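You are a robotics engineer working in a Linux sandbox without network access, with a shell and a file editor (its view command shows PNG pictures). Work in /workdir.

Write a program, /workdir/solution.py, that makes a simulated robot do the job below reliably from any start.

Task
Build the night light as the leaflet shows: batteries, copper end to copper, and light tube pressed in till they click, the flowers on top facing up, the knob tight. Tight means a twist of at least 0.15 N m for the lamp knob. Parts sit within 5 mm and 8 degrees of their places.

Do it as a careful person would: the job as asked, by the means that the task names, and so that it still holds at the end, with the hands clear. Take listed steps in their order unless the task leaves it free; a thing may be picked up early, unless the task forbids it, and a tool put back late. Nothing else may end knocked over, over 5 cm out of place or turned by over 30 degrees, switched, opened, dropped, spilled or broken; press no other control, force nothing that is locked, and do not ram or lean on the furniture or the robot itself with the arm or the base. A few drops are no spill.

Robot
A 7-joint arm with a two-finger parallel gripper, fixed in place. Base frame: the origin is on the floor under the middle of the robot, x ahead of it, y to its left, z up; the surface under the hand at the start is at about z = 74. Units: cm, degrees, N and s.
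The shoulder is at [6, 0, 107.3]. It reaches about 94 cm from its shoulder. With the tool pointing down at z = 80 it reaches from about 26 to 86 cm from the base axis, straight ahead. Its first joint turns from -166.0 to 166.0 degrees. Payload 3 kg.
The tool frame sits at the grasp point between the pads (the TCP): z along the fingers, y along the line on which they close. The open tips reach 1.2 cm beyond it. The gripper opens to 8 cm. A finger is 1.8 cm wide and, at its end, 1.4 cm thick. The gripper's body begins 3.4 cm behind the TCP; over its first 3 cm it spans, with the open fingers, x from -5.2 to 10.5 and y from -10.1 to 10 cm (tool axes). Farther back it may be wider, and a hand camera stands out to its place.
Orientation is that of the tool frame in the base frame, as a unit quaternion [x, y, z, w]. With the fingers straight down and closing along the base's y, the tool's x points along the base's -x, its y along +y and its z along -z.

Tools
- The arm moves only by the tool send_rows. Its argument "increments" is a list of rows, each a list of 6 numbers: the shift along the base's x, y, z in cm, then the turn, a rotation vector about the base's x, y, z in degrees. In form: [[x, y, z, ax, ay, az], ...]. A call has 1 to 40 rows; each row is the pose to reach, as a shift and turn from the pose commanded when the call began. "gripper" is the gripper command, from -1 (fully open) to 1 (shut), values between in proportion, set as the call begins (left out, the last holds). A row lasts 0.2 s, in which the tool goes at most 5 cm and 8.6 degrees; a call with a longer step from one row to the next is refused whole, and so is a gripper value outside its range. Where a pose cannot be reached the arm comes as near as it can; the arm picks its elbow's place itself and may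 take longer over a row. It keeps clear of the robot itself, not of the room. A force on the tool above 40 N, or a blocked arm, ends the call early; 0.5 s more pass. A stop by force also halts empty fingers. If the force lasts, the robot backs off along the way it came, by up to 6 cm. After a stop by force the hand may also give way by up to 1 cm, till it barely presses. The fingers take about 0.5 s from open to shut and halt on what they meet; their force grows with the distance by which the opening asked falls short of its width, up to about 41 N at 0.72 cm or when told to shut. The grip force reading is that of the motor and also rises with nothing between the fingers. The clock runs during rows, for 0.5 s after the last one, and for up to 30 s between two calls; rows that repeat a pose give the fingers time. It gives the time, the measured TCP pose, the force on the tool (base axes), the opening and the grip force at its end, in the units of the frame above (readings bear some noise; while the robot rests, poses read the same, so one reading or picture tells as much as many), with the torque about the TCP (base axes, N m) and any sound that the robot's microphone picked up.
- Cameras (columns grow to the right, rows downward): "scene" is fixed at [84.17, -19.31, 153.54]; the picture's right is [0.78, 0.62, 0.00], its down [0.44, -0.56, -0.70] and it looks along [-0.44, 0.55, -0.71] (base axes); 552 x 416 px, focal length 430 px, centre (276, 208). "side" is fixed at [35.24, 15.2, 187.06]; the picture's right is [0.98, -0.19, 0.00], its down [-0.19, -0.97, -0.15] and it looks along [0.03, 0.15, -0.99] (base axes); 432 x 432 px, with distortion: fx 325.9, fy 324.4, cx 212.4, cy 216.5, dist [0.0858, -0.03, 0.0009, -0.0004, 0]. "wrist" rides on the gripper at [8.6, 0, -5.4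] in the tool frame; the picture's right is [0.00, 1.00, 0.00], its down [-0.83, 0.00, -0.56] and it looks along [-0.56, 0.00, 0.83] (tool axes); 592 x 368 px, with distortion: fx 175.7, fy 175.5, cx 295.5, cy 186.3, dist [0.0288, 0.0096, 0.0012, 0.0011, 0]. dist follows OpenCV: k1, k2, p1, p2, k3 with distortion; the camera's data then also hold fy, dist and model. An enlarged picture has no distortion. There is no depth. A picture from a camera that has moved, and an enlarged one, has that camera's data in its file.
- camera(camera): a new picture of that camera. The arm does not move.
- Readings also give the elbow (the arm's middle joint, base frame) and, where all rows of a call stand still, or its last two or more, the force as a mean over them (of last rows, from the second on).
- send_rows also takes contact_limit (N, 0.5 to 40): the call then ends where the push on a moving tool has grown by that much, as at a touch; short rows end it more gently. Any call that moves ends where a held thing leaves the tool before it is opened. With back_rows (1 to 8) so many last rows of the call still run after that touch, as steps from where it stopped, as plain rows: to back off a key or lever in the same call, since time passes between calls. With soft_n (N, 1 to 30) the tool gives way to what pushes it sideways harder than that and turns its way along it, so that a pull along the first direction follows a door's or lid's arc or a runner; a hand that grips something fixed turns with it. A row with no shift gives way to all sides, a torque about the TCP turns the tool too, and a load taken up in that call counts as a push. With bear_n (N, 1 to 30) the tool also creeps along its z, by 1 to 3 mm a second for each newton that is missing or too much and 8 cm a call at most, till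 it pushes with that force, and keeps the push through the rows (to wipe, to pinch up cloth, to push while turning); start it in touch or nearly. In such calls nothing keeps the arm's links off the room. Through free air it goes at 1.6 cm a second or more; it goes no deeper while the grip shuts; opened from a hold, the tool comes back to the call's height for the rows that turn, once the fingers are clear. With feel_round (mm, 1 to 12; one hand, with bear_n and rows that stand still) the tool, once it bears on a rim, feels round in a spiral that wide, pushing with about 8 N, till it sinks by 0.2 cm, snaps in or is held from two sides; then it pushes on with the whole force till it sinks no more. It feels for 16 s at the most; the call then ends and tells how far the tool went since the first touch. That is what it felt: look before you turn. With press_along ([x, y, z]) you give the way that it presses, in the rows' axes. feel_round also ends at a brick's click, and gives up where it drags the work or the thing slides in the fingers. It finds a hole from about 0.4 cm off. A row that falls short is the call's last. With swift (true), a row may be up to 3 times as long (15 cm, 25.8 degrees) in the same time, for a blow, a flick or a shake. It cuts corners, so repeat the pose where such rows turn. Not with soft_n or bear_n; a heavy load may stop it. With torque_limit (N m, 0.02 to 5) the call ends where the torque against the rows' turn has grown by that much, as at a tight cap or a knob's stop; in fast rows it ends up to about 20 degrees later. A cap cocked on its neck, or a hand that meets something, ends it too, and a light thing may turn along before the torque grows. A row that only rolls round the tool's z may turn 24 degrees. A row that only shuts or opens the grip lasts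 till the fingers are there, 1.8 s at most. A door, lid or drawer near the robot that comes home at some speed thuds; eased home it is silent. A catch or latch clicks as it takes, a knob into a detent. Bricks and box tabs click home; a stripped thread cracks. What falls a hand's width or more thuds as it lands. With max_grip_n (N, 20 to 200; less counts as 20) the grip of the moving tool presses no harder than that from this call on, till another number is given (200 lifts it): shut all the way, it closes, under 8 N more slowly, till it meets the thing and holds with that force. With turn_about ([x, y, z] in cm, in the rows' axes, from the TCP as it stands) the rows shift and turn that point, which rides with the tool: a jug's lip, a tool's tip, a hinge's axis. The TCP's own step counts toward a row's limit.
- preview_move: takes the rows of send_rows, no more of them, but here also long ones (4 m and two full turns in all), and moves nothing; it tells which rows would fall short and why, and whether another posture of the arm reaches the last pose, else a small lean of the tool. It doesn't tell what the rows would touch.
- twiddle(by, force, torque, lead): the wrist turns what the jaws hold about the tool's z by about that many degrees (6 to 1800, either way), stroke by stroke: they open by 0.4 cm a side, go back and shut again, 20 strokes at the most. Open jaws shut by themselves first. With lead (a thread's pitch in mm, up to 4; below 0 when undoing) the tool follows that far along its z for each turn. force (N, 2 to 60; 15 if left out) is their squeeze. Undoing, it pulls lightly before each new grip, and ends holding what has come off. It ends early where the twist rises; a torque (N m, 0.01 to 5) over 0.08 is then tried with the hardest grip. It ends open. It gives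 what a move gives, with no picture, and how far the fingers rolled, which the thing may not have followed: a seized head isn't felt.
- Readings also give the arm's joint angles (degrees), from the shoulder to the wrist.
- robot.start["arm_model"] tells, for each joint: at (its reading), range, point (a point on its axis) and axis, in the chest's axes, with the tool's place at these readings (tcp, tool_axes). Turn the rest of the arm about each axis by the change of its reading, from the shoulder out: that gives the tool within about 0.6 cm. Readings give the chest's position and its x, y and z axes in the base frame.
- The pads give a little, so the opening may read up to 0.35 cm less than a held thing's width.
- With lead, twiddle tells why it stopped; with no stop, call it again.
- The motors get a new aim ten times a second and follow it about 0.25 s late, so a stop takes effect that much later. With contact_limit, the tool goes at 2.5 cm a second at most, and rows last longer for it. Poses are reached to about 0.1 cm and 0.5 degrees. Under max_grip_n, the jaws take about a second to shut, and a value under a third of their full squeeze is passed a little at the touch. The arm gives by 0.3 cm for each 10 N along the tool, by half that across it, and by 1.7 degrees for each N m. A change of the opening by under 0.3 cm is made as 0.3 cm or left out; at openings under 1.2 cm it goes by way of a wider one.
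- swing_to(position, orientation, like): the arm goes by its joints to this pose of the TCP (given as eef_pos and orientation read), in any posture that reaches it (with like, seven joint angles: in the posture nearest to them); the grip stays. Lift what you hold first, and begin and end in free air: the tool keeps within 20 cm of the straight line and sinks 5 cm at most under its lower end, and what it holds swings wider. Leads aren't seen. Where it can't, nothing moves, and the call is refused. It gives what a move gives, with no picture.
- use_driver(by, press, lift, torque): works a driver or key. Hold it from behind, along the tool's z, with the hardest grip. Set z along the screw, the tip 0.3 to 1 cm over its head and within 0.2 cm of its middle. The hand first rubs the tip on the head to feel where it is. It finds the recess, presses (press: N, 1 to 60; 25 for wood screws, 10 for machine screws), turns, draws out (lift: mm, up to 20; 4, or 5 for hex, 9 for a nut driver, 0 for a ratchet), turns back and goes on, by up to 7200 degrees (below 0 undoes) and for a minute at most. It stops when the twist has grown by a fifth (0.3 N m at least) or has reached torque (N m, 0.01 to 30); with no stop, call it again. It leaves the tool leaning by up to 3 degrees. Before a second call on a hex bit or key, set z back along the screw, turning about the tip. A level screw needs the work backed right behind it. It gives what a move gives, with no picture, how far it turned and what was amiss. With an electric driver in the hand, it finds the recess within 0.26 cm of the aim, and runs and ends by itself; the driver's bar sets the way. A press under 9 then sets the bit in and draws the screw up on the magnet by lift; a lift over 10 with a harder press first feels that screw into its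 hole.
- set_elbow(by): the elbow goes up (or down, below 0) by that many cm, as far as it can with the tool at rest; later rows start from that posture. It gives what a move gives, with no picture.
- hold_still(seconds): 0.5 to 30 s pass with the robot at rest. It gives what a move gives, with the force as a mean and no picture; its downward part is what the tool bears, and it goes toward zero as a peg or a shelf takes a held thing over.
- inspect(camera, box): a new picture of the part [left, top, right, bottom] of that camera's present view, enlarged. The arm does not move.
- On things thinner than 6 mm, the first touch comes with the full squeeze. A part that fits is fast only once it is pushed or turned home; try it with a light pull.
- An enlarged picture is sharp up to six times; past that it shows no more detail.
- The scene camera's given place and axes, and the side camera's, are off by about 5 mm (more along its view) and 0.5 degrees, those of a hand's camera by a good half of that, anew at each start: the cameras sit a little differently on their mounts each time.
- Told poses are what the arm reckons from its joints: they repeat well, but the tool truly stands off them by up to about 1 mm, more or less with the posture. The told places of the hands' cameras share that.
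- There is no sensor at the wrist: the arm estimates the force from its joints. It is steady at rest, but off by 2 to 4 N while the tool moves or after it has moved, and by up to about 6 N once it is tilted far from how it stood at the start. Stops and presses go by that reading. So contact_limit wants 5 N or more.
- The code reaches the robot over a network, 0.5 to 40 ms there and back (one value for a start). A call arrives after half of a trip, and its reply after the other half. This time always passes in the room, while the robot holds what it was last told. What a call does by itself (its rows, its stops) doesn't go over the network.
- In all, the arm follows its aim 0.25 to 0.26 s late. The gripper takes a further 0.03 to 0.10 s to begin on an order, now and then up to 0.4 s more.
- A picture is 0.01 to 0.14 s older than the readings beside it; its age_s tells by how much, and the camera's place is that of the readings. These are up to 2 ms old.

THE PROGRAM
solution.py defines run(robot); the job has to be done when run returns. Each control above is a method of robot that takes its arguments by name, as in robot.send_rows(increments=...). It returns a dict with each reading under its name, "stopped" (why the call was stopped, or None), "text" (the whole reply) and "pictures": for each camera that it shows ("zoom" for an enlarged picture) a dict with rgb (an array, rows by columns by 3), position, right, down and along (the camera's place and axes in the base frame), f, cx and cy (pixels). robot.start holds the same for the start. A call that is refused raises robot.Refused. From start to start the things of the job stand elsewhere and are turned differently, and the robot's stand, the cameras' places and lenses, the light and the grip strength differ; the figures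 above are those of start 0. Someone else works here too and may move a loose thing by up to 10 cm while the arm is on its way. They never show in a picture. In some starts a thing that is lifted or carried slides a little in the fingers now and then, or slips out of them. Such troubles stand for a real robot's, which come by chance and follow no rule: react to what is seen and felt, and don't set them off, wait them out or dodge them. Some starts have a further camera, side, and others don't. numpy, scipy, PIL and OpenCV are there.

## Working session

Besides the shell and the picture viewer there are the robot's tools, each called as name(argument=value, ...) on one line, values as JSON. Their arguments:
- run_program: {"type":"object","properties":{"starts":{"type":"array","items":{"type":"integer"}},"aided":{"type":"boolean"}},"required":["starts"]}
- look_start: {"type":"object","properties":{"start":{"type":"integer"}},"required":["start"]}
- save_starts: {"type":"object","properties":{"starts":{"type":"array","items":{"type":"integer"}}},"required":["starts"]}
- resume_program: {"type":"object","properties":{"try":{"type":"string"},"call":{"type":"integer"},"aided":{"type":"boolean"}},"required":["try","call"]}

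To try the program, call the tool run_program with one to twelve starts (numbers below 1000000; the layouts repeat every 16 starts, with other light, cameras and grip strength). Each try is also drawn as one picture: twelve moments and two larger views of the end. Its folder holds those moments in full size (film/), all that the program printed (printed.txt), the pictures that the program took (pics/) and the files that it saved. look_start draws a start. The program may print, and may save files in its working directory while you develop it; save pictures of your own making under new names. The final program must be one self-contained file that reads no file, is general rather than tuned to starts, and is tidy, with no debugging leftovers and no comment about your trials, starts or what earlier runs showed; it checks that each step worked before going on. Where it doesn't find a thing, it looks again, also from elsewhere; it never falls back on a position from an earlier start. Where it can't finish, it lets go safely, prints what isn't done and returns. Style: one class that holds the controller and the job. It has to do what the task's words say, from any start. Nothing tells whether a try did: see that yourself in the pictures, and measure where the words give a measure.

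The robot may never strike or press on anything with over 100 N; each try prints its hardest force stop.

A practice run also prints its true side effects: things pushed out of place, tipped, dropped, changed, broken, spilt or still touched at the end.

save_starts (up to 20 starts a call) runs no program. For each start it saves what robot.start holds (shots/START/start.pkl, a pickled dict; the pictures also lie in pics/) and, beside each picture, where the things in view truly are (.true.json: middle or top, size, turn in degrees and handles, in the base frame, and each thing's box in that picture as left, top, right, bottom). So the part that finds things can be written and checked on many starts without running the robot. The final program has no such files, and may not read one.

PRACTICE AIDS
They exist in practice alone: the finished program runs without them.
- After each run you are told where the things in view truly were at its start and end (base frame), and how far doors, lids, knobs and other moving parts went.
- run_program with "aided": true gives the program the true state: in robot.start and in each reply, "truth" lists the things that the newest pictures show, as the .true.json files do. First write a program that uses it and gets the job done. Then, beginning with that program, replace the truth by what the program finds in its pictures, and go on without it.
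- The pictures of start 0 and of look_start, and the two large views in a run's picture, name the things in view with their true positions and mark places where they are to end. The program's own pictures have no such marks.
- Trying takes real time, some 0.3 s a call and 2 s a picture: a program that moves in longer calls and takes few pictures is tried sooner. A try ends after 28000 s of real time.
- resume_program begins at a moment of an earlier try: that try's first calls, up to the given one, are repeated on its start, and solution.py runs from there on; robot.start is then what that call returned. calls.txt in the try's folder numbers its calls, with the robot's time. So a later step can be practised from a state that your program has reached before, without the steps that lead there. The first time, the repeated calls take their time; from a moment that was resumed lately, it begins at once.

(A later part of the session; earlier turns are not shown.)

```bash
cd /workdir && sed -n 1000,1380p job.py
```

```text
    def travel(self, goal):
        """Goes to goal by the joints; where there is no way, it tries once more from higher up."""
        if self.reach(goal):
            return
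        higher = shifted(self.tool, 8 * Z)
        if higher[2, 3] < 112 and in_reach(self.arm, higher):
            self.move(higher)
        if not self.reach(goal):
            raise RuntimeError("there is no clear way for the arm")

    def go(self, goal):
        """Goes to goal in a straight line if it is near, else by the joints."""
        distance, degrees = apart(self.tool, goal)
        if distance < 7 and degrees < 22:
            self.move(goal, 2.0)
        else:
            self.travel(goal)

    # ------------------------------------------------------------ looking

    def look(self, place=None, half=None):
        """A view from the hand's camera, whole or enlarged to half (cm) round a place."""
        if place is None:
            picture = self.robot.camera(camera="wrist")["pictures"]["wrist"]
            self.lens = make_view(picture, self.fix, self.gain)
        else:
            self.lens.pose = self.tool @ MOUNT @ self.fix
            reach = self.lens.size / 2 * np.clip(2 * half * pixels_per_cm(self.lens, place) / self.lens.size[1], 1 / 6, 0.9)
            middle = np.clip(project(self.lens, place), reach, self.lens.size - reach)
            picture = self.robot.inspect(camera="wrist", box=[*(middle - reach), *(middle + reach)])["pictures"]["zoom"]
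        view = make_view(picture, self.fix, self.gain)
        tool = view.told @ inv(MOUNT)
        self.bias = tool[:3, 3] - self.reading["eef_pos"]
        view.screens.append((tool, hand_boxes(self.reading["width"])[:10]))
        if self.leaflet is not None:
            view.screens.append((self.leaflet, [LEAFLET + [(-1.5, 1, 0), (1.5, 2, 0)]]))
        return view

    def station(self, bearing, radius=50, yaw=0, lean=0):
        """A pose high over the table from which the hand's camera overlooks that bearing; the tool leans outward."""
        R = turn(Z, bearing) @ turn(Y, -lean) @ pointing_down(yaw)
        return pose(R, self.arm.points[0] * (1, 1, 0) + turn(Z, bearing) @ (radius, 0, 108))

    def bearing(self, T):
        return heading(T[:3, 3] - self.arm.points[0])

    def visit(self, goals):
        """Goes to each of the goals that the arm can get to, and yields there."""
        return (goal for goal in goals if self.reach(goal))

    def tour(self, bearing, offsets=(-28, 28, 0, -42, 42)):
        return self.visit(self.station(bearing + offset) for offset in offsets)

    def viewpoints(self, place, distance):
        """Poses from which the hand's camera has a free view of the place, from different sides."""
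        points, bearing = self.obstacles(), heading(place - self.arm.points[0])
        for yaw in (0, 45, -45, 90, -90, 135, -135):
            R = pointing_down(bearing + yaw)
            for far in (distance, distance + 8, distance + 16):
                goal = pose(R, place - R @ carry(MOUNT, far * Z))
                joints = joints_for(self.arm, goal)
                if joints is not None and self.room(points, joints) > 3 and not hidden(points, goal, place + Z):
                    yield goal
                    break

    def calibrate(self, bearing):
        """Measures the colour cast of the hand's camera, and its true place against the open pads."""
        self.open(8)
        for _ in self.tour(bearing, (0, -15, 15, -30)):
            self.fix, self.gain = np.eye(4), colour_gain(self.robot.camera(camera="wrist")["pictures"]["wrist"])
            self.look()
            self.fix, sure = camera_fix(self.look(carry(self.tool, 0.2 * Z), 4.1))
            if sure > 0.7:
                return
        raise RuntimeError("the hand's camera does not show the pads clearly")

    def candidates(self, view, kind, middle, half):
        """Spots in the view that may be a part of this kind, leaving out what shows of the known parts."""
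        known = [(T, STEP[name].kind.shape) for name, T in self.loose.items()]
        if self.lamp is not None:
            known += [(self.lamp, FOOT), *((self.lamp @ T, part.kind.shape) for part, T in zip(STEPS, self.built))]
        eye, levels = view.pose[:3, 3], {}
        for _, level in kind.ways:
            levels.setdefault(round(level / 4), level)
        return [spot for level in levels.values()
                for spot in spots(view, np.r_[middle[:2], level], half, kind.colours, kind.radius)
                if all(part_gap(spot + np.outer(np.arange(0, 20, 0.1), unit(eye - spot)), T, shape) > 0.08 for T, shape in known)]

    def spot(self, wide, kind, half=45):
        """The pose of a part of this kind that shows within half (cm) of the wide view's middle, or None."""
        found = [(None, SURE + 0.1)]
        for rough in self.candidates(wide, kind, at_height(wide, wide.centre - (0, 20), MAT), half):
            view = self.look(rough, 2.5 + 0.6 * max(2 * kind.shape.radius, 1.6 * (kind.shape.high - kind.shape.low)))
            found += [recognise(view, kind, spot) for spot in spots(view, rough, 3 * kind.radius + 3, kind.colours, kind.radius)
                      if norm(spot - rough) < 1 + kind.radius]
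            if max(sure for _, sure in found) > PLAIN:
                break
        return max(found, key=lambda f: f[1])[0]

    def remember(self, name, T):
        """Notes a part's pose; one that stands nearly upright is upright."""
        kind = STEP[name].kind
        if kind.two_faced and kind.shape is not DISC and T[2, 2] < 0:
            T = T @ pose(turn(X, 180))
        if angle(T[:3, 2], Z) < kind.tilt / 2:
            T = pose(turn_onto(T[:3, 2], Z) @ T[:3, :3], T[:3, 3])
        self.loose[name] = self.last_seen[name] = T
        if name in ("tube", "washer"):
            self.holders.setdefault(name, circle(1.6 if name == "tube" else 0.6, 0, 12) + (*T[:2, 3], 76.2 if name == "tube" else 75.0))
        if name in self.holders and angle(T[:3, 2], self.homes.get(name, T)[:3, 2]) < 4 and apart(T, self.homes.get(name, T))[0] < 1.5:
            self.homes[name] = T

    def spot_parts(self, names, half=45):
        wide = self.look()
        for name in names:
            T = self.spot(wide, STEP[name].kind, half)
            if T is not None:
                self.remember(name, T)

    def find_lamp(self, bearing):
        kind, before = lamp_kind(len(self.built)), self.lamp
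        for _ in self.tour(bearing, (0, -15, 15, -35, 35)):
            self.lamp = None
            T = self.spot(self.look(), kind)
            self.lamp = before if T is None else T
            if T is not None:
                return
        raise RuntimeError("the lamp's foot is not to be seen")

    def find_discs(self):
        """Looks for the rack from the present station and measures it from in front. Tells whether it did."""
        rack, cover = find_rack(self.look(), self.lamp[:3, 3] - self.arm.points[0])
        if cover < 0.35:
            return False
        for _ in self.visit(self.viewpoints(rack[:3, 3], 38)):
            view = self.look(rack[:3, 3] - 2 * rack[:3, 2], 19)
            rough = find_rack(view, -rack[:3, 2])[0]
            starts = [nudged(T, [x, 0, z, 0, 0, 0]) for T in (rack, rough) if T is not None for x in (-1, 1) for z in (-1, 0, 1)]
            spread = [1.5, 0.1, 1.5, 0.1, 6, 0.01]
            T = best_fit([view], rack_edges, starts, spread, 1.0)[0]
            T, sure = best_fit([view], rack_edges, [T @ pose(None, k * DISC_SPACING * Z) for k in (-1, 0, 1)], spread, 0.6)
            if sure > PLAIN:
                self.slots = rack_discs(T)
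                for name, disc in zip(DISCS, self.slots):
                    self.holders[name] = carry(disc, lattice(np.linspace(-5, 5, 15), (-4.4,), (-1, 0, 1)))
                    self.remember(name, disc)
                return True
        return False

    def survey(self):
        """Finds the foot, the leaflet and the parts, beginning where the fixed camera looks at the table.

        Small parts that do not show yet are sought in their turn.
        """
        scene, base = make_view(self.robot.start["pictures"]["scene"], np.eye(4), 1), self.arm.points[0] * (1, 1, 0)
        bearing = heading(at_height(scene, scene.centre, TABLE) - base)
        self.calibrate(bearing)
        self.find_lamp(bearing)
        bearing, boards = self.bearing(self.lamp), []
        for _ in self.tour(bearing, (0, 12, -12)):
            boards.append(find_leaflet(self.look(), self.lamp[:3, 3], bearing))
            self.leaflet = max(boards, key=lambda board: board[1])[0]
            if boards[-1][1] > PLAIN:
                break
        if not (self.slots or any(self.find_discs() for _ in self.tour(bearing))):
            raise RuntimeError("the discs are not to be seen")
        for _ in self.tour(bearing):
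            self.spot_parts([part.name for part in STEPS if part.name not in self.loose], 34)
            if len(self.loose) == len(STEPS):
                break
        for name in ("tube", "red ring"):
            if name not in self.loose:
                self.search(name)

    def search(self, name):
        """Looks for a part in its holder, round where it last was, then from all the stations."""
        if name in self.homes:
            for _ in islice(self.visit(self.viewpoints(self.homes[name][:3, 3], 26)), 2):
                self.loose[name] = self.homes[name]
                if self.remeasure(name, True):
                    return
        if name in self.last_seen:
            place = np.r_[self.last_seen[name][:2, 3], MAT]
            for _ in islice(self.visit(self.viewpoints(place, 34)), 3):
                self.spot_parts([name], 24)
                if name in self.loose:
                    return
        stances = ((50, 0, 0), (78, 180, 25), (66, 0, 0), (56, 80, 0), (64, -90, 0))
        for _ in self.visit(self.station(self.bearing(self.lamp) + offset, *stance) for stance in stances for offset in (-35, 0, 30)):
            self.spot_parts([name])
            if name in self.loose:
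                return
        raise RuntimeError("it is not to be seen")

    def remeasure(self, name, afresh):
        """Measures a loose part from where the hand is; afresh, it may also lie another way or a little aside."""
        kind, T = STEP[name].kind, self.loose.pop(name)
        shape = kind.shape
        middle, size = carry(T, (shape.low + shape.high) / 2 * Z), max(shape.radius, (shape.high - shape.low) / 2)
        view = self.look(middle, size + (2.5 if afresh else 1.2))
        found = [measure([view], kind, [T], 0.6 if afresh else 0.25)]
        if afresh and shape is DISC:
            if found[0][1] < PLAIN:
                found.append(measure([view], kind, list(leaning(T)), 0.8))
        elif afresh:
            found += [recognise(view, kind, spot) for spot in self.candidates(view, kind, middle, 4 + 2 * size)[:2]]
        T, sure = max(found, key=lambda f: f[1])
        if sure > SURE:
            self.remember(name, grounded(view, kind, T))
        return sure > SURE

    def measure_lamp(self):
        """Measures the lamp from where the hand is, and tells whether it stands about where it stood."""
        kind = lamp_kind(len(self.built))
        view = self.look(carry(self.lamp, (kind.anchor[2] + kind.shape.high) / 2 * Z), 7.0)
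        if self.held and self.held.kind.shape is not DISC:
            view.screens.append((self.tool @ self.in_hand, [bounds(self.held.kind.shape)]))
        upright = pose(turn(Z, heading(self.lamp[:3, 0])), [*self.lamp[:2, 3], TABLE])
        T, sure = best_fit([view], edges_of(kind.shape, segments=kind.segments), [upright],
                           [0.4, 0.4, 0.1, kind.tilt, kind.tilt, kind.spin], 0.5)
        if sure > SURE:
            self.lamp = T
        return sure > SURE

    def measure_held(self):
        """Measures how the part sits in the fingers. Returns how far that is from what was thought, or None."""
        before, tool, shape = self.in_hand, self.tool, self.held.kind.shape
        if shape is DISC:
            ends = [rim_tangent(before[:3, 3], side) for side in (-1, 1)]
            found = [rim_overshoot(self.look(carry(tool, end), 2.6), tool, end, out) for end, out in ends]
            T = None if None in found else shifted(before, np.linalg.lstsq([out for _, out in ends], found, rcond=1e-3)[0])
            if T is None or T[2, 3] > 5.55:     # farther out, the pads hide one end of the rim
                return None
            self.in_hand = T
        else:
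            middle, size = carry(before, (shape.low + shape.high) / 2 * Z), max(shape.radius, (shape.high - shape.low) / 2)
            view = self.look(carry(tool, middle), size + 1.3)
            tool, edges, spread = view.told @ inv(MOUNT), edges_of(shape, before), [0.3, 0.1, 0.3, 1.5, 6, 2]
            T, sure = best_fit([view], edges, [tool], spread, 0.3)
            if sure < 0.7:
                spins = [(0, a, 0) for a in (-16, -5, 5, 16)]
                if shape is BATTERY and abs(before[1, 2]) > 0.7:    # held by its ends, it may sit askew
                    spins, spread = lattice((-6, 6), (0,), (-6, 6)), [0.3, 0.1, 0.3, 6, 0.1, 6]
                starts = [nudged(tool, [x, 0, z, *np.radians(spin)]) for x, z, spin in product((-0.8, 0, 0.8), (0, 0.6, 1.2), spins)]
                T, sure = max((T, sure), best_fit([view], edges, starts, spread, 0.5), key=lambda f: f[1])
            if sure < SURE:
                return None
            self.in_hand = inv(tool) @ T @ before
        return max(norm(carry(self.in_hand, h * Z) - carry(before, h * Z)) for h in (shape.low, shape.high))

    # ------------------------------------------------------------ planning

    def plan_placing(self, part, in_hand, berth, near=None):
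        """How to put the part in a berth, or None: its seat, the tool's pose there, and how far above that to let go.

        Of the seats it takes an easy one for the arm, or one that keeps the tool near the pose near.
        """
        def fits(T):
            return (lowest(T, boxes[8:]) > MAT + 0.5 and box_gap(within(nearby, T[:3, 3], 9), T, boxes[:8]) > 0.1
                    and box_gap(nearby, T, boxes[8:]) > 0.6
                    and (T[2, 2] < -0.6 or box_gap(nearby, backed(T, 4.2), boxes[8:]) > 0.3))

        points, boxes = self.obstacles(part.name), hand_boxes(span(part.kind, in_hand) + 1.1)
        nearby, outward = within(points, berth.seats[0][:3, 3], 32), turn(Z, self.bearing(berth.seats[0]))
        options, best = [], None
        for seat, tool in zip(berth.seats, np.array(berth.seats) @ inv(in_hand)):
            if tool[2, 2] > berth.steepest or (berth.by_faces and abs(in_hand[1, 2]) < 0.7):
                continue
            if near is not None:
                cost = apart(tool, near)[1] / 10 + norm((tool - near)[:2, 3]) / 3
            elif part.sort == "battery":
                cost = angle(tool[:3, 2], -Z) / 5
            elif tool[2, 2] < -0.6:
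                cost = angle(tool[:3, 2] - 0.3 * tool[:3, 0], outward @ (0.3, 0, -1)) / 15
            else:
                cost = angle(tool[:3, 2], outward @ turn(Z, 55)[:, 0]) / 25
            options.append((cost, seat, tool))
        for cost, seat, tool in sorted(options, key=lambda option: option[0]):
            if best and cost > best.cost:
                break
            over = overlooking(berth, tool)
            if not (all(fits(shifted(tool, rise * Z)) for rise in (berth.highest, berth.entry + 1))
                    and fits(over) and part_gap(nearby, over @ in_hand, part.kind.shape) > 1):
                continue
            above, release = joints_for(self.arm, over), berth.highest
            while above is not None and release > berth.rest and fits(shifted(tool, (release - 0.15) * Z)):
                release = max(berth.rest, release - 0.15)
            joints = None if above is None else joints_for(self.arm, shifted(tool, release * Z), above)
            away = None if joints is None else joints_for(self.arm, backed(shifted(tool, release * Z), 4.2), joints)
            if away is None or min(arm_gap(points, self.arm, q) for q in (joints, away)) < 1.2:
                continue
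            effort = max(strain(self.arm, joints), strain(self.arm, above))
            cost += effort + (release - berth.rest) / 10
            if best is None or cost < best.cost:
                best = SimpleNamespace(cost=cost, effort=effort, berth=berth, seat=seat, tool=tool, release=release)
        return best

    def plan_grasp(self, part, T, near=None):
        """The best way to take the part at T, or None: the tool's pose and its opening, with the most room round them.

        It prefers one in which the part can go straight to its place, and one that keeps the tool near the pose near.
        """
        def rated(awkward, tool, opening):
            boxes = hand_boxes(opening)
            short = max(0, ground + 0.12 - lowest(tool, boxes[:8]), MAT + 0.3 - lowest(tool, boxes[8:])) / -tool[2, 2]
            while short < 0.6 and len(shoulder) and box_gap(shoulder, backed(tool, short), boxes) < 0.1:
                short += 0.1
            tool = backed(tool, short)
            in_hand, room = squared(kind, inv(tool) @ T), 5
            askew = np.sin(np.radians(angle(tool[:3, :3] @ in_hand[:3, 2], T[:3, 2])))
            shallow = (carry(inv(tool), middle)[2] - grip_depth(kind) + askew * span(kind, in_hand) / 2) / (kind.depth + 0.2)
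            cost = awkward + 2.5 * max(0, shallow) + sum(4 for miss in self.misses if np.all(np.less(apart(tool, miss), (2, 25))))
            cost += angle(-tool[:3, 0], middle * (1, 1, 0)) / 400 if near is None else min(0.8, apart(tool, near)[1] / 25)
            if shallow > 1 or cost > best.cost or not in_reach(self.arm, tool):
                return best
            shut = hand_boxes(span(kind, in_hand))
            for stop, hand in chain(((backed(tool, by), boxes) for by in (0, 1.5, 4, 9)), ((shifted(tool, by * Z), shut) for by in (0, 4))):
                room = min(room, box_gap(nearby, stop, hand))
                crowding = 2 * max(0, 1.5 - room) + 8 * max(0, 0.3 - room)
                if room < -0.6 or cost + crowding > best.cost:
                    return best
            cost += crowding + 3 * (kind.shape is not DISC and hidden(nearby, backed(tool, 4), middle))
            above = joints_for(self.arm, backed(tool, 9)) if cost < best.cost and box_gap(skin, tool, boxes[8:]) > 0.4 else None
            joints = None if above is None else joints_for(self.arm, tool, above)
            if joints is None or min(arm_gap(points, self.arm, q) for q in (above, joints)) < 1.2:
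                return best
            hold = tuple(np.round(in_hand[:3, 2:].ravel(), 1))
            if hold not in placing:
                plan = self.plan_placing(part, in_hand, place)
                placing[hold] = 4.5 if plan is None else np.clip(plan.effort - 1, 0, 4)
            cost += max(strain(self.arm, joints), strain(self.arm, above)) + placing[hold]
            return SimpleNamespace(cost=cost, awkward=awkward, tool=tool, opening=opening, room=room) if cost < best.cost else best

        kind = part.kind
        points, skin, middle = self.obstacles(part.name), carry(T, kind.shape.skin), carry(T, kind.grip * Z)
        nearby, ground = within(points, middle, 30), min(MAT, skin[:, 2].min())
        shoulder = skin[(np.hypot(*kind.shape.skin[:, :2].T) > kind.width / 2 + 0.2) & (part.sort == "cover")]
        place, placing, best = berth_in_lamp(part, self.lamp, self.built), {}, SimpleNamespace(cost=np.inf, room=-1)
        for way in grasps(kind, T):
            if way[0] > min(best.cost, 7):
                break
            best = rated(*way)
        if -1 < best.room < 1 and kind.shape is not DISC:
            rough = best
            for jitter in JITTERS:
                best = rated(rough.awkward, nudged(rough.tool, jitter), rough.opening)
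        return best if best.room > 0.1 else None

    def is_free(self, part, T):
        grasp = self.plan_grasp(part, T)
        return grasp is not None and grasp.room > 0.3 and grasp.cost < 8

    def way_out(self, part, tool):
        """A straight way over the table, for the part and the tool, to where the part could be taken; or None."""
        def is_open(way):
            return (cdist(T[:3, 3] + np.linspace(way / 4, way, 8), points).min() > part.kind.shape.radius + 0.8
                    and all(box_gap(points, shifted(tool, k * way), boxes) > 0.3 for k in (0.3, 0.6, 1))
                    and joints_for(self.arm, shifted(tool, way)) is not None)

        T, points, boxes = self.loose[part.name], self.obstacles(part.name), hand_boxes(self.reading["width"])
        ways = [way for way in np.vstack([circle(length, 0, 16) for length in (6, 9)]) if is_open(way)]
        ways.sort(key=lambda way: norm(T[:3, 3] + way - self.arm.points[0]) / 3 - min(7, cdist([T[:3, 3] + way], points).min()))
        return next((way for way in ways[:8] if self.is_free(part, shifted(T, way))), None)

    def free_places(self, radius):
        """Places where the table shows bare all round, the roomiest first."""
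        bearing = self.bearing(self.lamp)
        self.travel(self.station(bearing, 44))
        places = np.array([self.arm.points[0] * (1, 1, 0) + turn(Z, bearing + offset) @ (reach, 0, TABLE)
                           for offset, reach in product(range(-40, 41, 5), range(44, 73, 4))])
        around = np.vstack([circle(r, 0, 24) for r in np.linspace(1, radius + 3, 5)])
        places = places[share(self.look(), places[:, None] + around, "wood") > 0.97]
        room = cdist(places[:, :2], self.obstacles()[:, :2]).min(axis=1) - radius
        return [places[i] for i in np.argsort(-room) if room[i] > 4]

    def plan_aside(self, part):
        """How to put the held part out of the hand: in its holder, on the bare table, or back where it lay."""
        kind, plans = part.kind, []
        if part.name not in self.homes:
            places = self.free_places(max(kind.shape.radius, kind.shape.high))[:4]
```

```bash
cd /workdir && sed -n 1380,1745p job.py
```

```text
            places = self.free_places(max(kind.shape.radius, kind.shape.high))[:4]
            plans = (self.plan_placing(part, self.in_hand, berth_on_table(kind, place, tilt))
                     for tilt in (0, 90)[part.sort == "battery":] for place in places)
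        home = berth_at_home(kind, self.homes.get(part.name, self.taken_from))
        plan = next(filter(None, plans), None) or self.plan_placing(part, self.in_hand, home, self.taken_at)
        if plan is None:
            raise RuntimeError("there is no place to set it down")
        return plan

    # ------------------------------------------------------------ taking and putting

    def free_ring(self, ring):
        """With the end of the held tube in its hole, draws a ring that the discs hem in to where it can be taken."""
        plan, before = None, None
        for _ in range(6):
            T, points = self.loose.get(ring.name), self.obstacles(ring.name)
            if T is None or T[2, 2] < 0.85 or self.is_free(ring, T):
                return
            seats = [seat for seat in spun(pose(None, carry(T, RING.high * Z) - (TUBE.low + 1.05) * Z))
                     if not hidden(points, shifted(seat @ inv(self.in_hand), 6 * Z), T[:3, 3], 2.5)]
            plan = seats and self.plan_placing(self.held, self.in_hand, berth(seats, 1.05, enough=0.6), plan and plan.tool)
            way = self.way_out(ring, plan.tool) if plan else None
            if way is None:
                return
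            if before is None or apart(T, before)[0] > 1:
                self.go(overlooking(plan.berth, plan.tool))
                before = None if self.measure_held() is None else T
            else:
                if self.lower(plan, 0.15):
                    self.move(shifted(self.tool, way), 0.3, touch=8)
                    self.remember(ring.name, shifted(T, (self.tool - plan.tool)[:3, 3] * (1, 1, 0)))
                before = None
                self.rise()
            self.remeasure(ring.name, True)

    def shove(self, part, T):
        """Pushes the part at T away from what hems it in, with the shut fingertips."""
        points, boxes = self.obstacles(part.name), hand_boxes(0)
        place, skin = T[:3, 3], carry(T, part.kind.shape.skin)
        nearby = within(points, place, 32)
        ways = [way for way in circle(5, 0, 24) if all(part_gap(nearby, shifted(T, k * way), part.kind.shape) > 0.2 for k in (0.25, 0.5, 0.75, 1))]
        ways.sort(key=lambda way: norm(place + way - self.lamp[:3, 3]) / 4 - cdist([place + way], nearby).min(initial=9))
        leans = [np.eye(3)] + [turn(axis, 30) for axis in circle(1, 0, 8)]
        for way, lean, yaw in product(ways, leans, (0, 180, 90, -90)):
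            R = lean @ pointing_down(heading(way) + yaw)
            tips = place + unit(way) * (((skin - place) @ unit(way)).min() - 1.7 - 0.6 * (yaw % 180 > 0))
            tool = pose(R, tips - 1.2 * R[:, 2])
            tool = shifted(tool, (min(MAT, skin[:, 2].min()) + 0.35 - lowest(tool, boxes[:8])) * Z)
            down, along = [backed(tool, by) for by in (9, 4, 1.5, 0)], [shifted(tool, k * way) for k in (0.3, 0.6, 0.9, 1.15)]
            if (lowest(tool, boxes[8:]) < MAT + 0.3 or any(box_gap(nearby, stop, boxes) < 0.35 for stop in down + along)
                    or any(box_gap(skin, stop, boxes) < 0.2 for stop in down)):
                continue
            postures = [joints_for(self.arm, stop) for stop in (down[0], tool, along[-1])]
            if all(q is not None and strain(self.arm, q) < 2 and arm_gap(points, self.arm, q) > 1.2 for q in postures):
                self.loose[part.name] = T
                self.shut(200)
                self.travel(down[0])
                self.last_seen[part.name] = shifted(self.loose.pop(part.name), way)
                if self.feel(tool):
                    self.feel(along[-1], 0.3)
                self.move(backed(self.tool, 9), 2.0)
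                return
        raise RuntimeError("there is no way to take it")

    def make_room(self, part, T):
        """Frees the part at T: moves waiting discs near it to the rack's empty front slots, or else pushes it."""
        waiting = [name for name in DISCS if name in self.loose]
        moves = [(name, slot) for name, slot in zip(waiting, self.slots) if apart(self.homes[name], slot)[0] > 3]
        if part.kind.shape is DISC or (part.sort == "tube" and T[2, 2] > 0.7):
            raise RuntimeError("there is no way to take it")
        if any(apart(self.loose[name], T)[0] < 22 for name, _ in moves):
            self.loose[part.name] = T
            for name, slot in moves:
                self.fetch(STEP[name])
                self.homes[name] = slot
                self.set_down()
        else:
            self.shove(part, T)

    def close_in(self, part):
        """Brings the open hand before the part, which has to lie still in two views. Returns the grasp."""
        name, near = part.name, None
        for _ in range(8):
            sought = name not in self.loose
            if sought:
                self.search(name)
            rough = self.plan_grasp(part, self.loose[name], near)
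            if rough is None:
                T = self.loose.pop(name)
                if sought:
                    self.make_room(part, T)
                continue
            self.open(rough.opening)
            self.misses.append(rough.tool)
            if part.kind.shape is DISC:
                self.go(shifted(backed(rough.tool, 6), 9 * self.loose[name][:3, 2]))
            else:
                self.go(backed(rough.tool, 9))
            near = self.misses.pop()
            grasp = self.remeasure(name, True) and self.plan_grasp(part, self.loose[name], near)
            if not grasp or np.any(np.greater(apart(grasp.tool, near), (2.5, 20))):
                continue
            if grasp.opening != rough.opening:
                self.open(grasp.opening)
            before, hover = self.loose[name], backed(grasp.tool, max(3.5, part.kind.depth + 1.5))
            self.move(backed(grasp.tool, 6 if part.kind.shape is DISC else 8.5))
            if grasp.room < 1 and not self.feel(hover):
                self.misses.append(grasp.tool)
            else:
                self.settle(hover)
                if self.remeasure(name, False) and apart(self.loose[name], before)[0] < 0.5:
                    return shifted(grasp.tool, carry(self.loose[name], part.kind.grip * Z) - carry(before, part.kind.grip * Z))
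            self.move(backed(grasp.tool, 9))
        raise RuntimeError("the hand does not get to where it can take it")

    def fetch(self, part):
        """Takes the part and lifts it clear."""
        self.seat, self.clicked = None, False
        grasp = self.close_in(part)
        self.misses.append(grasp)
        self.move(backed(grasp, max(2.2, part.kind.depth + 0.5)))
        if not self.feel(grasp) and apart(self.tool, grasp)[0] > min(part.kind.depth, 1) + 0.25:
            raise RuntimeError("something is in the way of the fingers")
        in_hand = squared(part.kind, inv(self.tool) @ self.loose[part.name])
        self.shut(25 if part.sort == "washer" else 200)
        if not -0.45 < self.reading["width"] - span(part.kind, in_hand) < 0.55:
            raise RuntimeError("the fingers did not close on it as they should")
        self.misses.pop()
        self.held, self.in_hand, self.taken_at, self.taken_from = part, in_hand, self.tool, self.loose.pop(part.name)
        self.move(shifted(self.tool, 3 * Z), 0.7)
        self.move(shifted(self.tool, 3 * Z))

    def bring(self, part):
        """Carries the part over its place and measures it and the lamp from there. Returns the plan to put it."""
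        plan, settled, doubts, failures = None, False, 0, 0
        for count in range(7):
            plan = self.plan_placing(part, self.in_hand, berth_in_lamp(part, self.lamp, self.built), plan and plan.tool)
            if plan is None:
                raise RuntimeError("it cannot be placed as it is held")
            if settled:
                return plan
            self.go(shifted(overlooking(plan.berth, plan.tool), (count % 3 - 1) * Z))
            slid, before = self.measure_held(), self.lamp
            doubts += slid is None
            if doubts > 1:
                raise RuntimeError("it does not show clearly in the fingers")
            if self.measure_lamp():
                settled = slid is not None and slid < 0.35 and apart(self.lamp, before)[0] < 1.5
            elif (failures := failures + 1) > 1:
                if part.sort == "cover":    # it fills the camera's view
                    self.set_down()
                self.find_lamp(self.bearing(self.lamp))
                if not self.held:
                    break
        raise RuntimeError("it did not come to rest over the lamp")

    def sway_down(self, depth, sway):
        """Goes down by depth in small circles, so that a rim slips over another. Tells whether nothing held it up."""
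        rest = self.reading["force"][2]
        for drop in np.diff(np.linspace(0, depth, int(depth / 0.35) + 2)):
            circling = np.vstack([circle(sway, 0, 6), (0, 0, 0)]) - np.outer(np.arange(1, 8) / 7, drop * Z)
            if self.call("send_rows", increments=np.pad(circling, ((0, 0), (0, 3))).tolist()) or self.push(rest) > 7:
                self.ease_off(rest)
                return False
        return True

    def lower(self, plan, sway):
        """Lowers the held part into its berth, swaying it past each rim that it meets. Tells whether it got in."""
        def height():
            return (self.tool - plan.tool)[2, 3]

        if norm((self.tool - plan.tool)[:2, 3]) > 1.5:
            self.move(shifted(plan.tool, height() * Z))
        self.move(shifted(plan.tool, (plan.berth.entry + 1.2) * Z), 2.0)
        mouth, low_enough = plan.berth.mouth, plan.release + 0.25
        for approach in (self.settle, self.move, self.move):
            approach(shifted(plan.tool, (max(mouth, plan.release) + 0.3) * Z))
            if not self.sway_down(height() - max(plan.release, mouth - 0.9), sway):
                break
            if height() > low_enough - 0.1:
                self.move(shifted(plan.tool, plan.release * Z), 0.3, touch=6)
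            mouth = height()
            if mouth < low_enough:
                break
        return height() < max(low_enough, plan.berth.enough)

    def put(self, planner):
        """Puts the held part where planner() plans it, swaying more after each miss."""
        for sway in (0.15, 0.22, 0.32):
            if self.lower(planner(), sway):
                return
            self.rise()
        raise RuntimeError("it does not go into its place")

    def rise(self):
        """Goes straight up till the fingers and what they hold are clear of all that stands near."""
        tool = self.tool
        low = carry(tool @ self.in_hand, self.held.kind.shape.skin)[:, 2].min() if self.held else np.inf
        rise = min(self.summit(tool, 9) + 4.5 - min(low, tool[2, 3]), 20)
        if rise > 0.5:
            self.move(shifted(tool, rise * Z), 2.0)

    def let_go(self):
        """Opens the fingers a little and draws them clear."""
        self.open(max(1.25, self.reading["width"] + 1.1))
        if self.tool[2, 2] > -0.6:
            self.move(backed(self.tool, 4.2), 0.7)
        self.rise()

    def set_down(self):
        """Puts the held part aside, to be taken anew."""
        part, self.seat = self.held, None
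        self.rise()
        plan = self.plan_aside(part)
        self.travel(shifted(plan.tool, (plan.berth.entry + 5) * Z))
        self.put(lambda: plan)
        self.remember(part.name, plan.seat)
        self.let_go()

    # ------------------------------------------------------------ the steps

    def press(self, floor, most):
        """Presses down till a click is heard, with most (N) at most and no lower than floor, and eases off again."""
        rest = self.reading["force"][2]
        for _ in range(12):
            if self.clicked or self.push(rest) > most or self.tool[2, 3] < floor:
                break
            if self.call("send_rows", increments=[[0, 0, -k / 8, 0, 0, 0] for k in (1, 2)]):
                break
        self.ease_off(rest)

    def press_battery(self, part):
        """Presses the battery that lies in the clip's mouth home with the shut fingertips, more on an end that is higher."""
        self.let_go()
        along = self.seat[:3, 2] * np.sign(self.seat[:3, 2] @ self.put_at[:3, 1])
        down = unit(np.cross(along, np.cross(self.put_at[:3, 2], along)))
        for _ in range(2):
            T = self.seated(part, part.rest)
            if T is None:
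                raise RuntimeError("it does not lie in its clip")
            place = carry(T, np.clip(6 * T[2, 2], -1, 1) * Z)
            tips = backed(frame(along, down, [*place[:2], self.seat[2, 3]]), 1.9)
            self.go(shifted(tips, 5 * Z))
            self.shut(200)
            self.settle(shifted(tips, Z))
            self.press(tips[2, 3] - 0.25, 22)
            self.rise()
            if self.clicked:
                return

    def hold_from_above(self, part, T):
        """Takes the upright part at T squarely from above, unless it is held that way."""
        grasp = pose(pointing_down(self.bearing(T)), carry(T, (part.kind.grip + 1.2 - part.kind.depth) * Z))
        if not self.held or angle(self.tool[:3, 2], -Z) > 4 or norm((self.tool - grasp)[:2, 3]) > 0.35:
            self.let_go()
            self.open(part.kind.width + 1.8)
            self.go(backed(grasp, 7))
            self.settle(backed(grasp, 4.5))
            if not self.feel(grasp):
                raise RuntimeError("something is in the way of the fingers")
            self.shut(200)

    def screw_knob(self):
        """Turns the knob down its thread and tightens it."""
        self.held = None
        for _ in range(4):
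            if "torque" in self.call("twiddle", by=900, force=15, torque=KNOB_TORQUE, lead=1.5):
                return
        raise RuntimeError("it does not get tight")

    def fasten(self, part, T):
        """Presses or screws home the part that rests at T, if it is one that needs it."""
        if part.sort == "knob":
            self.hold_from_above(part, T)
            self.screw_knob()
        elif part.rest and not self.clicked:
            if part.sort == "battery":
                self.press_battery(part)
            else:
                self.hold_from_above(part, T)
                self.press(self.tool[2, 3] - 1.0, 28)
            if not self.clicked:
                self.loose[part.name], self.seat, self.held = T, None, None
                raise RuntimeError("it did not click")

    def seated(self, part, above=0.0):
        """The part's pose if it shows in its seat, or by at most that much above it. Looks from up to four sides."""
        shape, place = part.kind.shape, inv(self.lamp) @ self.seat
        top = np.r_[self.seat[:2, 3], self.summit(self.seat, 2)]
        for moved in chain([None], islice(self.visit(self.viewpoints(top, 22)), 3)):
            if moved is not None and shape.radius < 5 and self.measure_lamp():
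                self.seat = self.lamp @ place
            view = self.look(carry(self.seat, (shape.low + shape.high) / 2 * Z), max(shape.radius + 2.5, -0.6 * shape.low))
            T, sure = measure([view], part.kind, [shifted(self.seat, rise * Z) for rise in {0, above}], 0.25)
            off = (T - self.seat)[:3, 3]
            if sure > SURE and norm(off[:2]) < 0.6 and -0.45 < off[2] < above + 0.45:
                return T
        return None

    def do(self, part):
        """One step of the leaflet. A part that got to its place before a mishap is not fetched again."""
        def planner():
            plan = self.bring(part)
            self.put_at, self.seat = plan.tool, plan.seat
            return plan

        T = None if self.seat is None else self.seated(part, part.rest)
        if T is None:
            self.fetch(part)
            if part.sort == "tube":
                self.free_ring(STEPS[len(self.built) + 1])
            self.put(planner)
            T = self.last_seen[part.name] = shifted(self.seat, part.rest * Z)
        self.fasten(part, T)
        self.let_go()
        if not self.clicked and self.seated(part) is None:
            raise RuntimeError("it does not sit in its place")
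        self.built.append(inv(self.lamp) @ self.seat)
        self.seat = None

    def recover(self):
        """Gets the hand free after a mishap."""
        if self.held:
            self.set_down()
        else:
            self.let_go()

    def attempt(self, name, work, *arguments, tries=7):
        """Tries a piece of work till it succeeds, and tells whether it did."""
        for count in range(tries):
            try:
                if count:
                    self.recover()
                work(*arguments)
                return True
            except (RuntimeError, self.robot.Refused) as trouble:
                print(f"{name}: {trouble}")
        return False

    def give_up(self):
        """Leaves the hand empty and clear; a part that finds no place is lowered where it was taken."""
        if not self.attempt("letting go", self.recover, tries=1) and self.held:
            self.reach(shifted(self.taken_at, 8 * Z))
            self.move(shifted(self.tool, (TABLE - self.tool[2, 3]) * Z), 1.0, touch=6)
            self.let_go()

    def withdraw(self):
        """Leaves the hand empty and away from the lamp."""
        self.give_up()
        next(self.tour(self.bearing(self.tool), (0, -20, 20)), None)

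    def build(self):
        if self.attempt("survey", self.survey, tries=3):
            all(self.attempt(part.name, self.do, part) for part in STEPS[len(self.built):])
        self.attempt("withdrawing", self.withdraw, tries=1)
        missing = [part.name for part in STEPS[len(self.built):]]
        print(f"Not done: {', '.join(missing)}." if missing else "The night light is built.")


def run(robot):
    NightLight(robot).build()
```

```bash
cd /workdir && awk 'length>120{c++} END{print c}' job.py; awk 'length>124{print FILENAME":"FNR": "length}' src/*.py | wc -l; awk 'length>120{print FILENAME":"FNR": "$0}' src/*.py | cut -c1-190; python3 -m pyflakes job.py 2>&1 | head; cat devsol.py; cat ed.py
```

```text
44
27
src/b_parts.py:58:                  [(circle(5.4, 1.6, 24), "black"), (lattice((-3.6, -3, 3, 3.6), (-2.2, -1, 0, 1, 2.2), (1.8,)), "grey azure"),
src/b_parts.py:62:                     [(band(0.3, -2, -1.2, -0.4, 0.3), "azure"), (band(0.3, 1.4, 2), "copper")], depth=0.25, slides=True),
src/b_parts.py:63:     "cover": kind(COVER, "white", 5.6, 2.0, lies(76.7, (0, 1), (7, 4)), [(band(4, 2.3), "grey"), (band(5.3, 1.2), "grey")],
src/b_parts.py:66:                  [(band(0.3, -0.5, -1.2), "brass copper"), (band(0.3, -3, -5, -7, -9), "grey")], tilt=3, grip=-3.1, width=1.4),
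src/b_parts.py:76:                               [(band(1.1, -0.6, 0.6), colour)], two_faced=True, slides=True) for colour in RING_COLOURS}}
src/b_parts.py:80:     """A step of the leaflet: the part's place is at height over the foot's bottom; it first comes to rest above that."""
src/b_parts.py:88:              step(f"mirror disc {k + 1}", "disc", 7.62 + 1.92 * k) if k < 4 else step("flower disc", "flower disc", 15.3))),
src/b_parts.py:105:         radius, height = (1.3, 5.75) if part.sort == "tube" else (part.kind.shape.radius, part.height + part.kind.shape.high)
src/d_find.py:19:     shares = [share(view, carry(T, points), kind.back if kind.back and facing < 0 else colours) for points, colours in kind.patches]
src/d_find.py:34:     T, score = best_fit(views, edges_of(kind.shape, segments=kind.segments), starts, spread, slack * (0.8 + kind.radius / 6))
src/d_find.py:69:     on, beside = (points @ (poses[:, :3, :3] @ LEAFLET_LEAN).transpose(0, 2, 1) + poses[:, None, :3, 3] for points in (page, around))
src/e_arm.py:9:     return SimpleNamespace(at=np.array(model["at"]), range=np.array(model["range"]), points=carry(chest, model["point"]),
src/f_plan.py:30:     return float(min((cdist(points, balls[:, :3]) - balls[:, 3]).min(initial=5), (balls[:, 2] - balls[:, 3]).min() - MAT))
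src/f_plan.py:71: JITTERS = np.random.default_rng(0).uniform((-0.25, -0.15, -0.3, -0.05, -0.05, -0.09), (0.25, 0.15, 0, 0.05, 0.05, 0.09), (300, 6))
src/f_plan.py:82:         ways += [(abs(pitch) / 15, y, turn(y, pitch) @ unit(y * y[2] - Z)) for y in (level, -level) for pitch in range(-48, 49, 6)]
src/f_plan.py:124:     return [T @ pose(turn(Z, spin) @ turn(X, flip)) for flip in (0, 180)[:1 + two_faced] for spin in range(0, 360, step)]
src/f_plan.py:152:     return berth([T for R in ways for T in spun(pose(R, [*place[:2], height]), kind.two_faced, 15)], 2.0, mouth=0.0, enough=0.8, steepest=-0.6)
src/g_job.py:35:         if self.held and ("left the tool" in stopped or self.reading["width"] < 0.6 * span(self.held.kind, self.in_hand) - 0.1):
src/g_job.py:148:                      for up, back in ((6, 0), (12, 0), (6, 5), (12, 8), (18, 4), (18, 16), (24, 24)) if T[2, 3] + up < 122]
src/g_job.py:183:             reach = self.lens.size / 2 * np.clip(2 * half * pixels_per_cm(self.lens, place) / self.lens.size[1], 1 / 6, 0.9)
src/g_job.py:242:                 if all(part_gap(spot + np.outer(np.arange(0, 20, 0.1), unit(eye - spot)), T, shape) > 0.08 for T, shape in known)]
src/g_job.py:249:             found += [recognise(view, kind, spot) for spot in spots(view, rough, 3 * kind.radius + 3, kind.colours, kind.radius)
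src/g_job.py:264:             self.holders.setdefault(name, circle(1.6 if name == "tube" else 0.6, 0, 12) + (*T[:2, 3], 76.2 if name == "tube" else 75.0))
src/g_job.py:265:         if name in self.holders and angle(T[:3, 2], self.homes.get(name, T)[:3, 2]) < 4 and apart(T, self.homes.get(name, T))[0] < 1.5:
src/g_job.py:293:             starts = [nudged(T, [x, 0, z, 0, 0, 0]) for T in (rack, rough) if T is not None for x in (-1, 1) for z in (-1, 0, 1)]
src/g_job.py:296:             T, sure = best_fit([view], rack_edges, [T @ pose(None, k * DISC_SPACING * Z) for k in (-1, 0, 1)], spread, 0.6)
src/g_job.py:344:         for _ in self.visit(self.station(self.bearing(self.lamp) + offset, *stance) for stance in stances for offset in (-35, 0, 30)):
src/g_job.py:386:             T = None if None in found else shifted(before, np.linalg.lstsq([out for _, out in ends], found, rcond=1e-3)[0])
src/g_job.py:391:             middle, size = carry(before, (shape.low + shape.high) / 2 * Z), max(shape.radius, (shape.high - shape.low) / 2)
src/g_job.py:399:                 starts = [nudged(tool, [x, 0, z, *np.radians(spin)]) for x, z, spin in product((-0.8, 0, 0.8), (0, 0.6, 1.2), spins)]
src/g_job.py:466:             shallow = (carry(inv(tool), middle)[2] - grip_depth(kind) + askew * span(kind, in_hand) / 2) / (kind.depth + 0.2)
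src/g_job.py:467:             cost = awkward + 2.5 * max(0, shallow) + sum(4 for miss in self.misses if np.all(np.less(apart(tool, miss), (2, 25))))
src/g_job.py:468:             cost += angle(-tool[:3, 0], middle * (1, 1, 0)) / 400 if near is None else min(0.8, apart(tool, near)[1] / 25)
src/g_job.py:472:             for stop, hand in chain(((backed(tool, by), boxes) for by in (0, 1.5, 4, 9)), ((shifted(tool, by * Z), shut) for by in (0, 4))):
src/g_job.py:478:             above = joints_for(self.arm, backed(tool, 9)) if cost < best.cost and box_gap(skin, tool, boxes[8:]) > 0.4 else None
src/g_job.py:487:             return SimpleNamespace(cost=cost, awkward=awkward, tool=tool, opening=opening, room=room) if cost < best.cost else best
src/g_job.py:517:         ways.sort(key=lambda way: norm(T[:3, 3] + way - self.arm.points[0]) / 3 - min(7, cdist([T[:3, 3] + way], points).min()))
src/g_job.py:555:             plan = seats and self.plan_placing(self.held, self.in_hand, berth(seats, 1.05, enough=0.6), plan and plan.tool)
src/g_job.py:575:         ways = [way for way in circle(5, 0, 24) if all(part_gap(nearby, shifted(T, k * way), part.kind.shape) > 0.2 for k in (0.25, 0.5, 0.75, 1))]
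src/g_job.py:576:         ways.sort(key=lambda way: norm(place + way - self.lamp[:3, 3]) / 4 - cdist([place + way], nearby).min(initial=9))
src/g_job.py:583:             down, along = [backed(tool, by) for by in (9, 4, 1.5, 0)], [shifted(tool, k * way) for k in (0.3, 0.6, 0.9, 1.15)]
src/g_job.py:646:                     return shifted(grasp.tool, carry(self.loose[name], part.kind.grip * Z) - carry(before, part.kind.grip * Z))
src/g_job.py:767:         """Presses the battery that lies in the clip's mouth home with the shut fingertips, more on an end that is higher."""
src/g_job.py:827:             view = self.look(carry(self.seat, (shape.low + shape.high) / 2 * Z), max(shape.radius + 2.5, -0.6 * shape.low))
python3.13: No module named pyflakes
import sys
sys.path.insert(0,'/workdir')
import dev
def run(robot):
    dev.main(robot)
def rep(f,a,b,n=1):
    p='/workdir/src/'+f.replace('.py','')+'.py'; s=open(p).read(); assert s.count(a)>=1,(f,a[:60]); assert n!=1 or s.count(a)==1,('many',a[:60]); open(p,'w').write(s.replace(a,b))
def fn(f,name,new):
    """replace the function or method of that name"""
    import re
    p='/workdir/src/'+f.replace('.py','')+'.py'; s=open(p).read(); m=re.search(r'^( *)def '+name+r'\(',s,re.M); ind=m.group(1)
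    e=re.compile(r'^ {0,%d}\S'%len(ind),re.M).search(s,s.index('\n',m.start()))
    end=e.start() if e else len(s); tail=len(s[:end])-len(s[:end].rstrip('\n'))
    open(p,'w').write(s[:m.start()]+new.strip('\n')+'\n'*tail+s[end:] if new.strip() else s[:m.start()]+s[end:])
```

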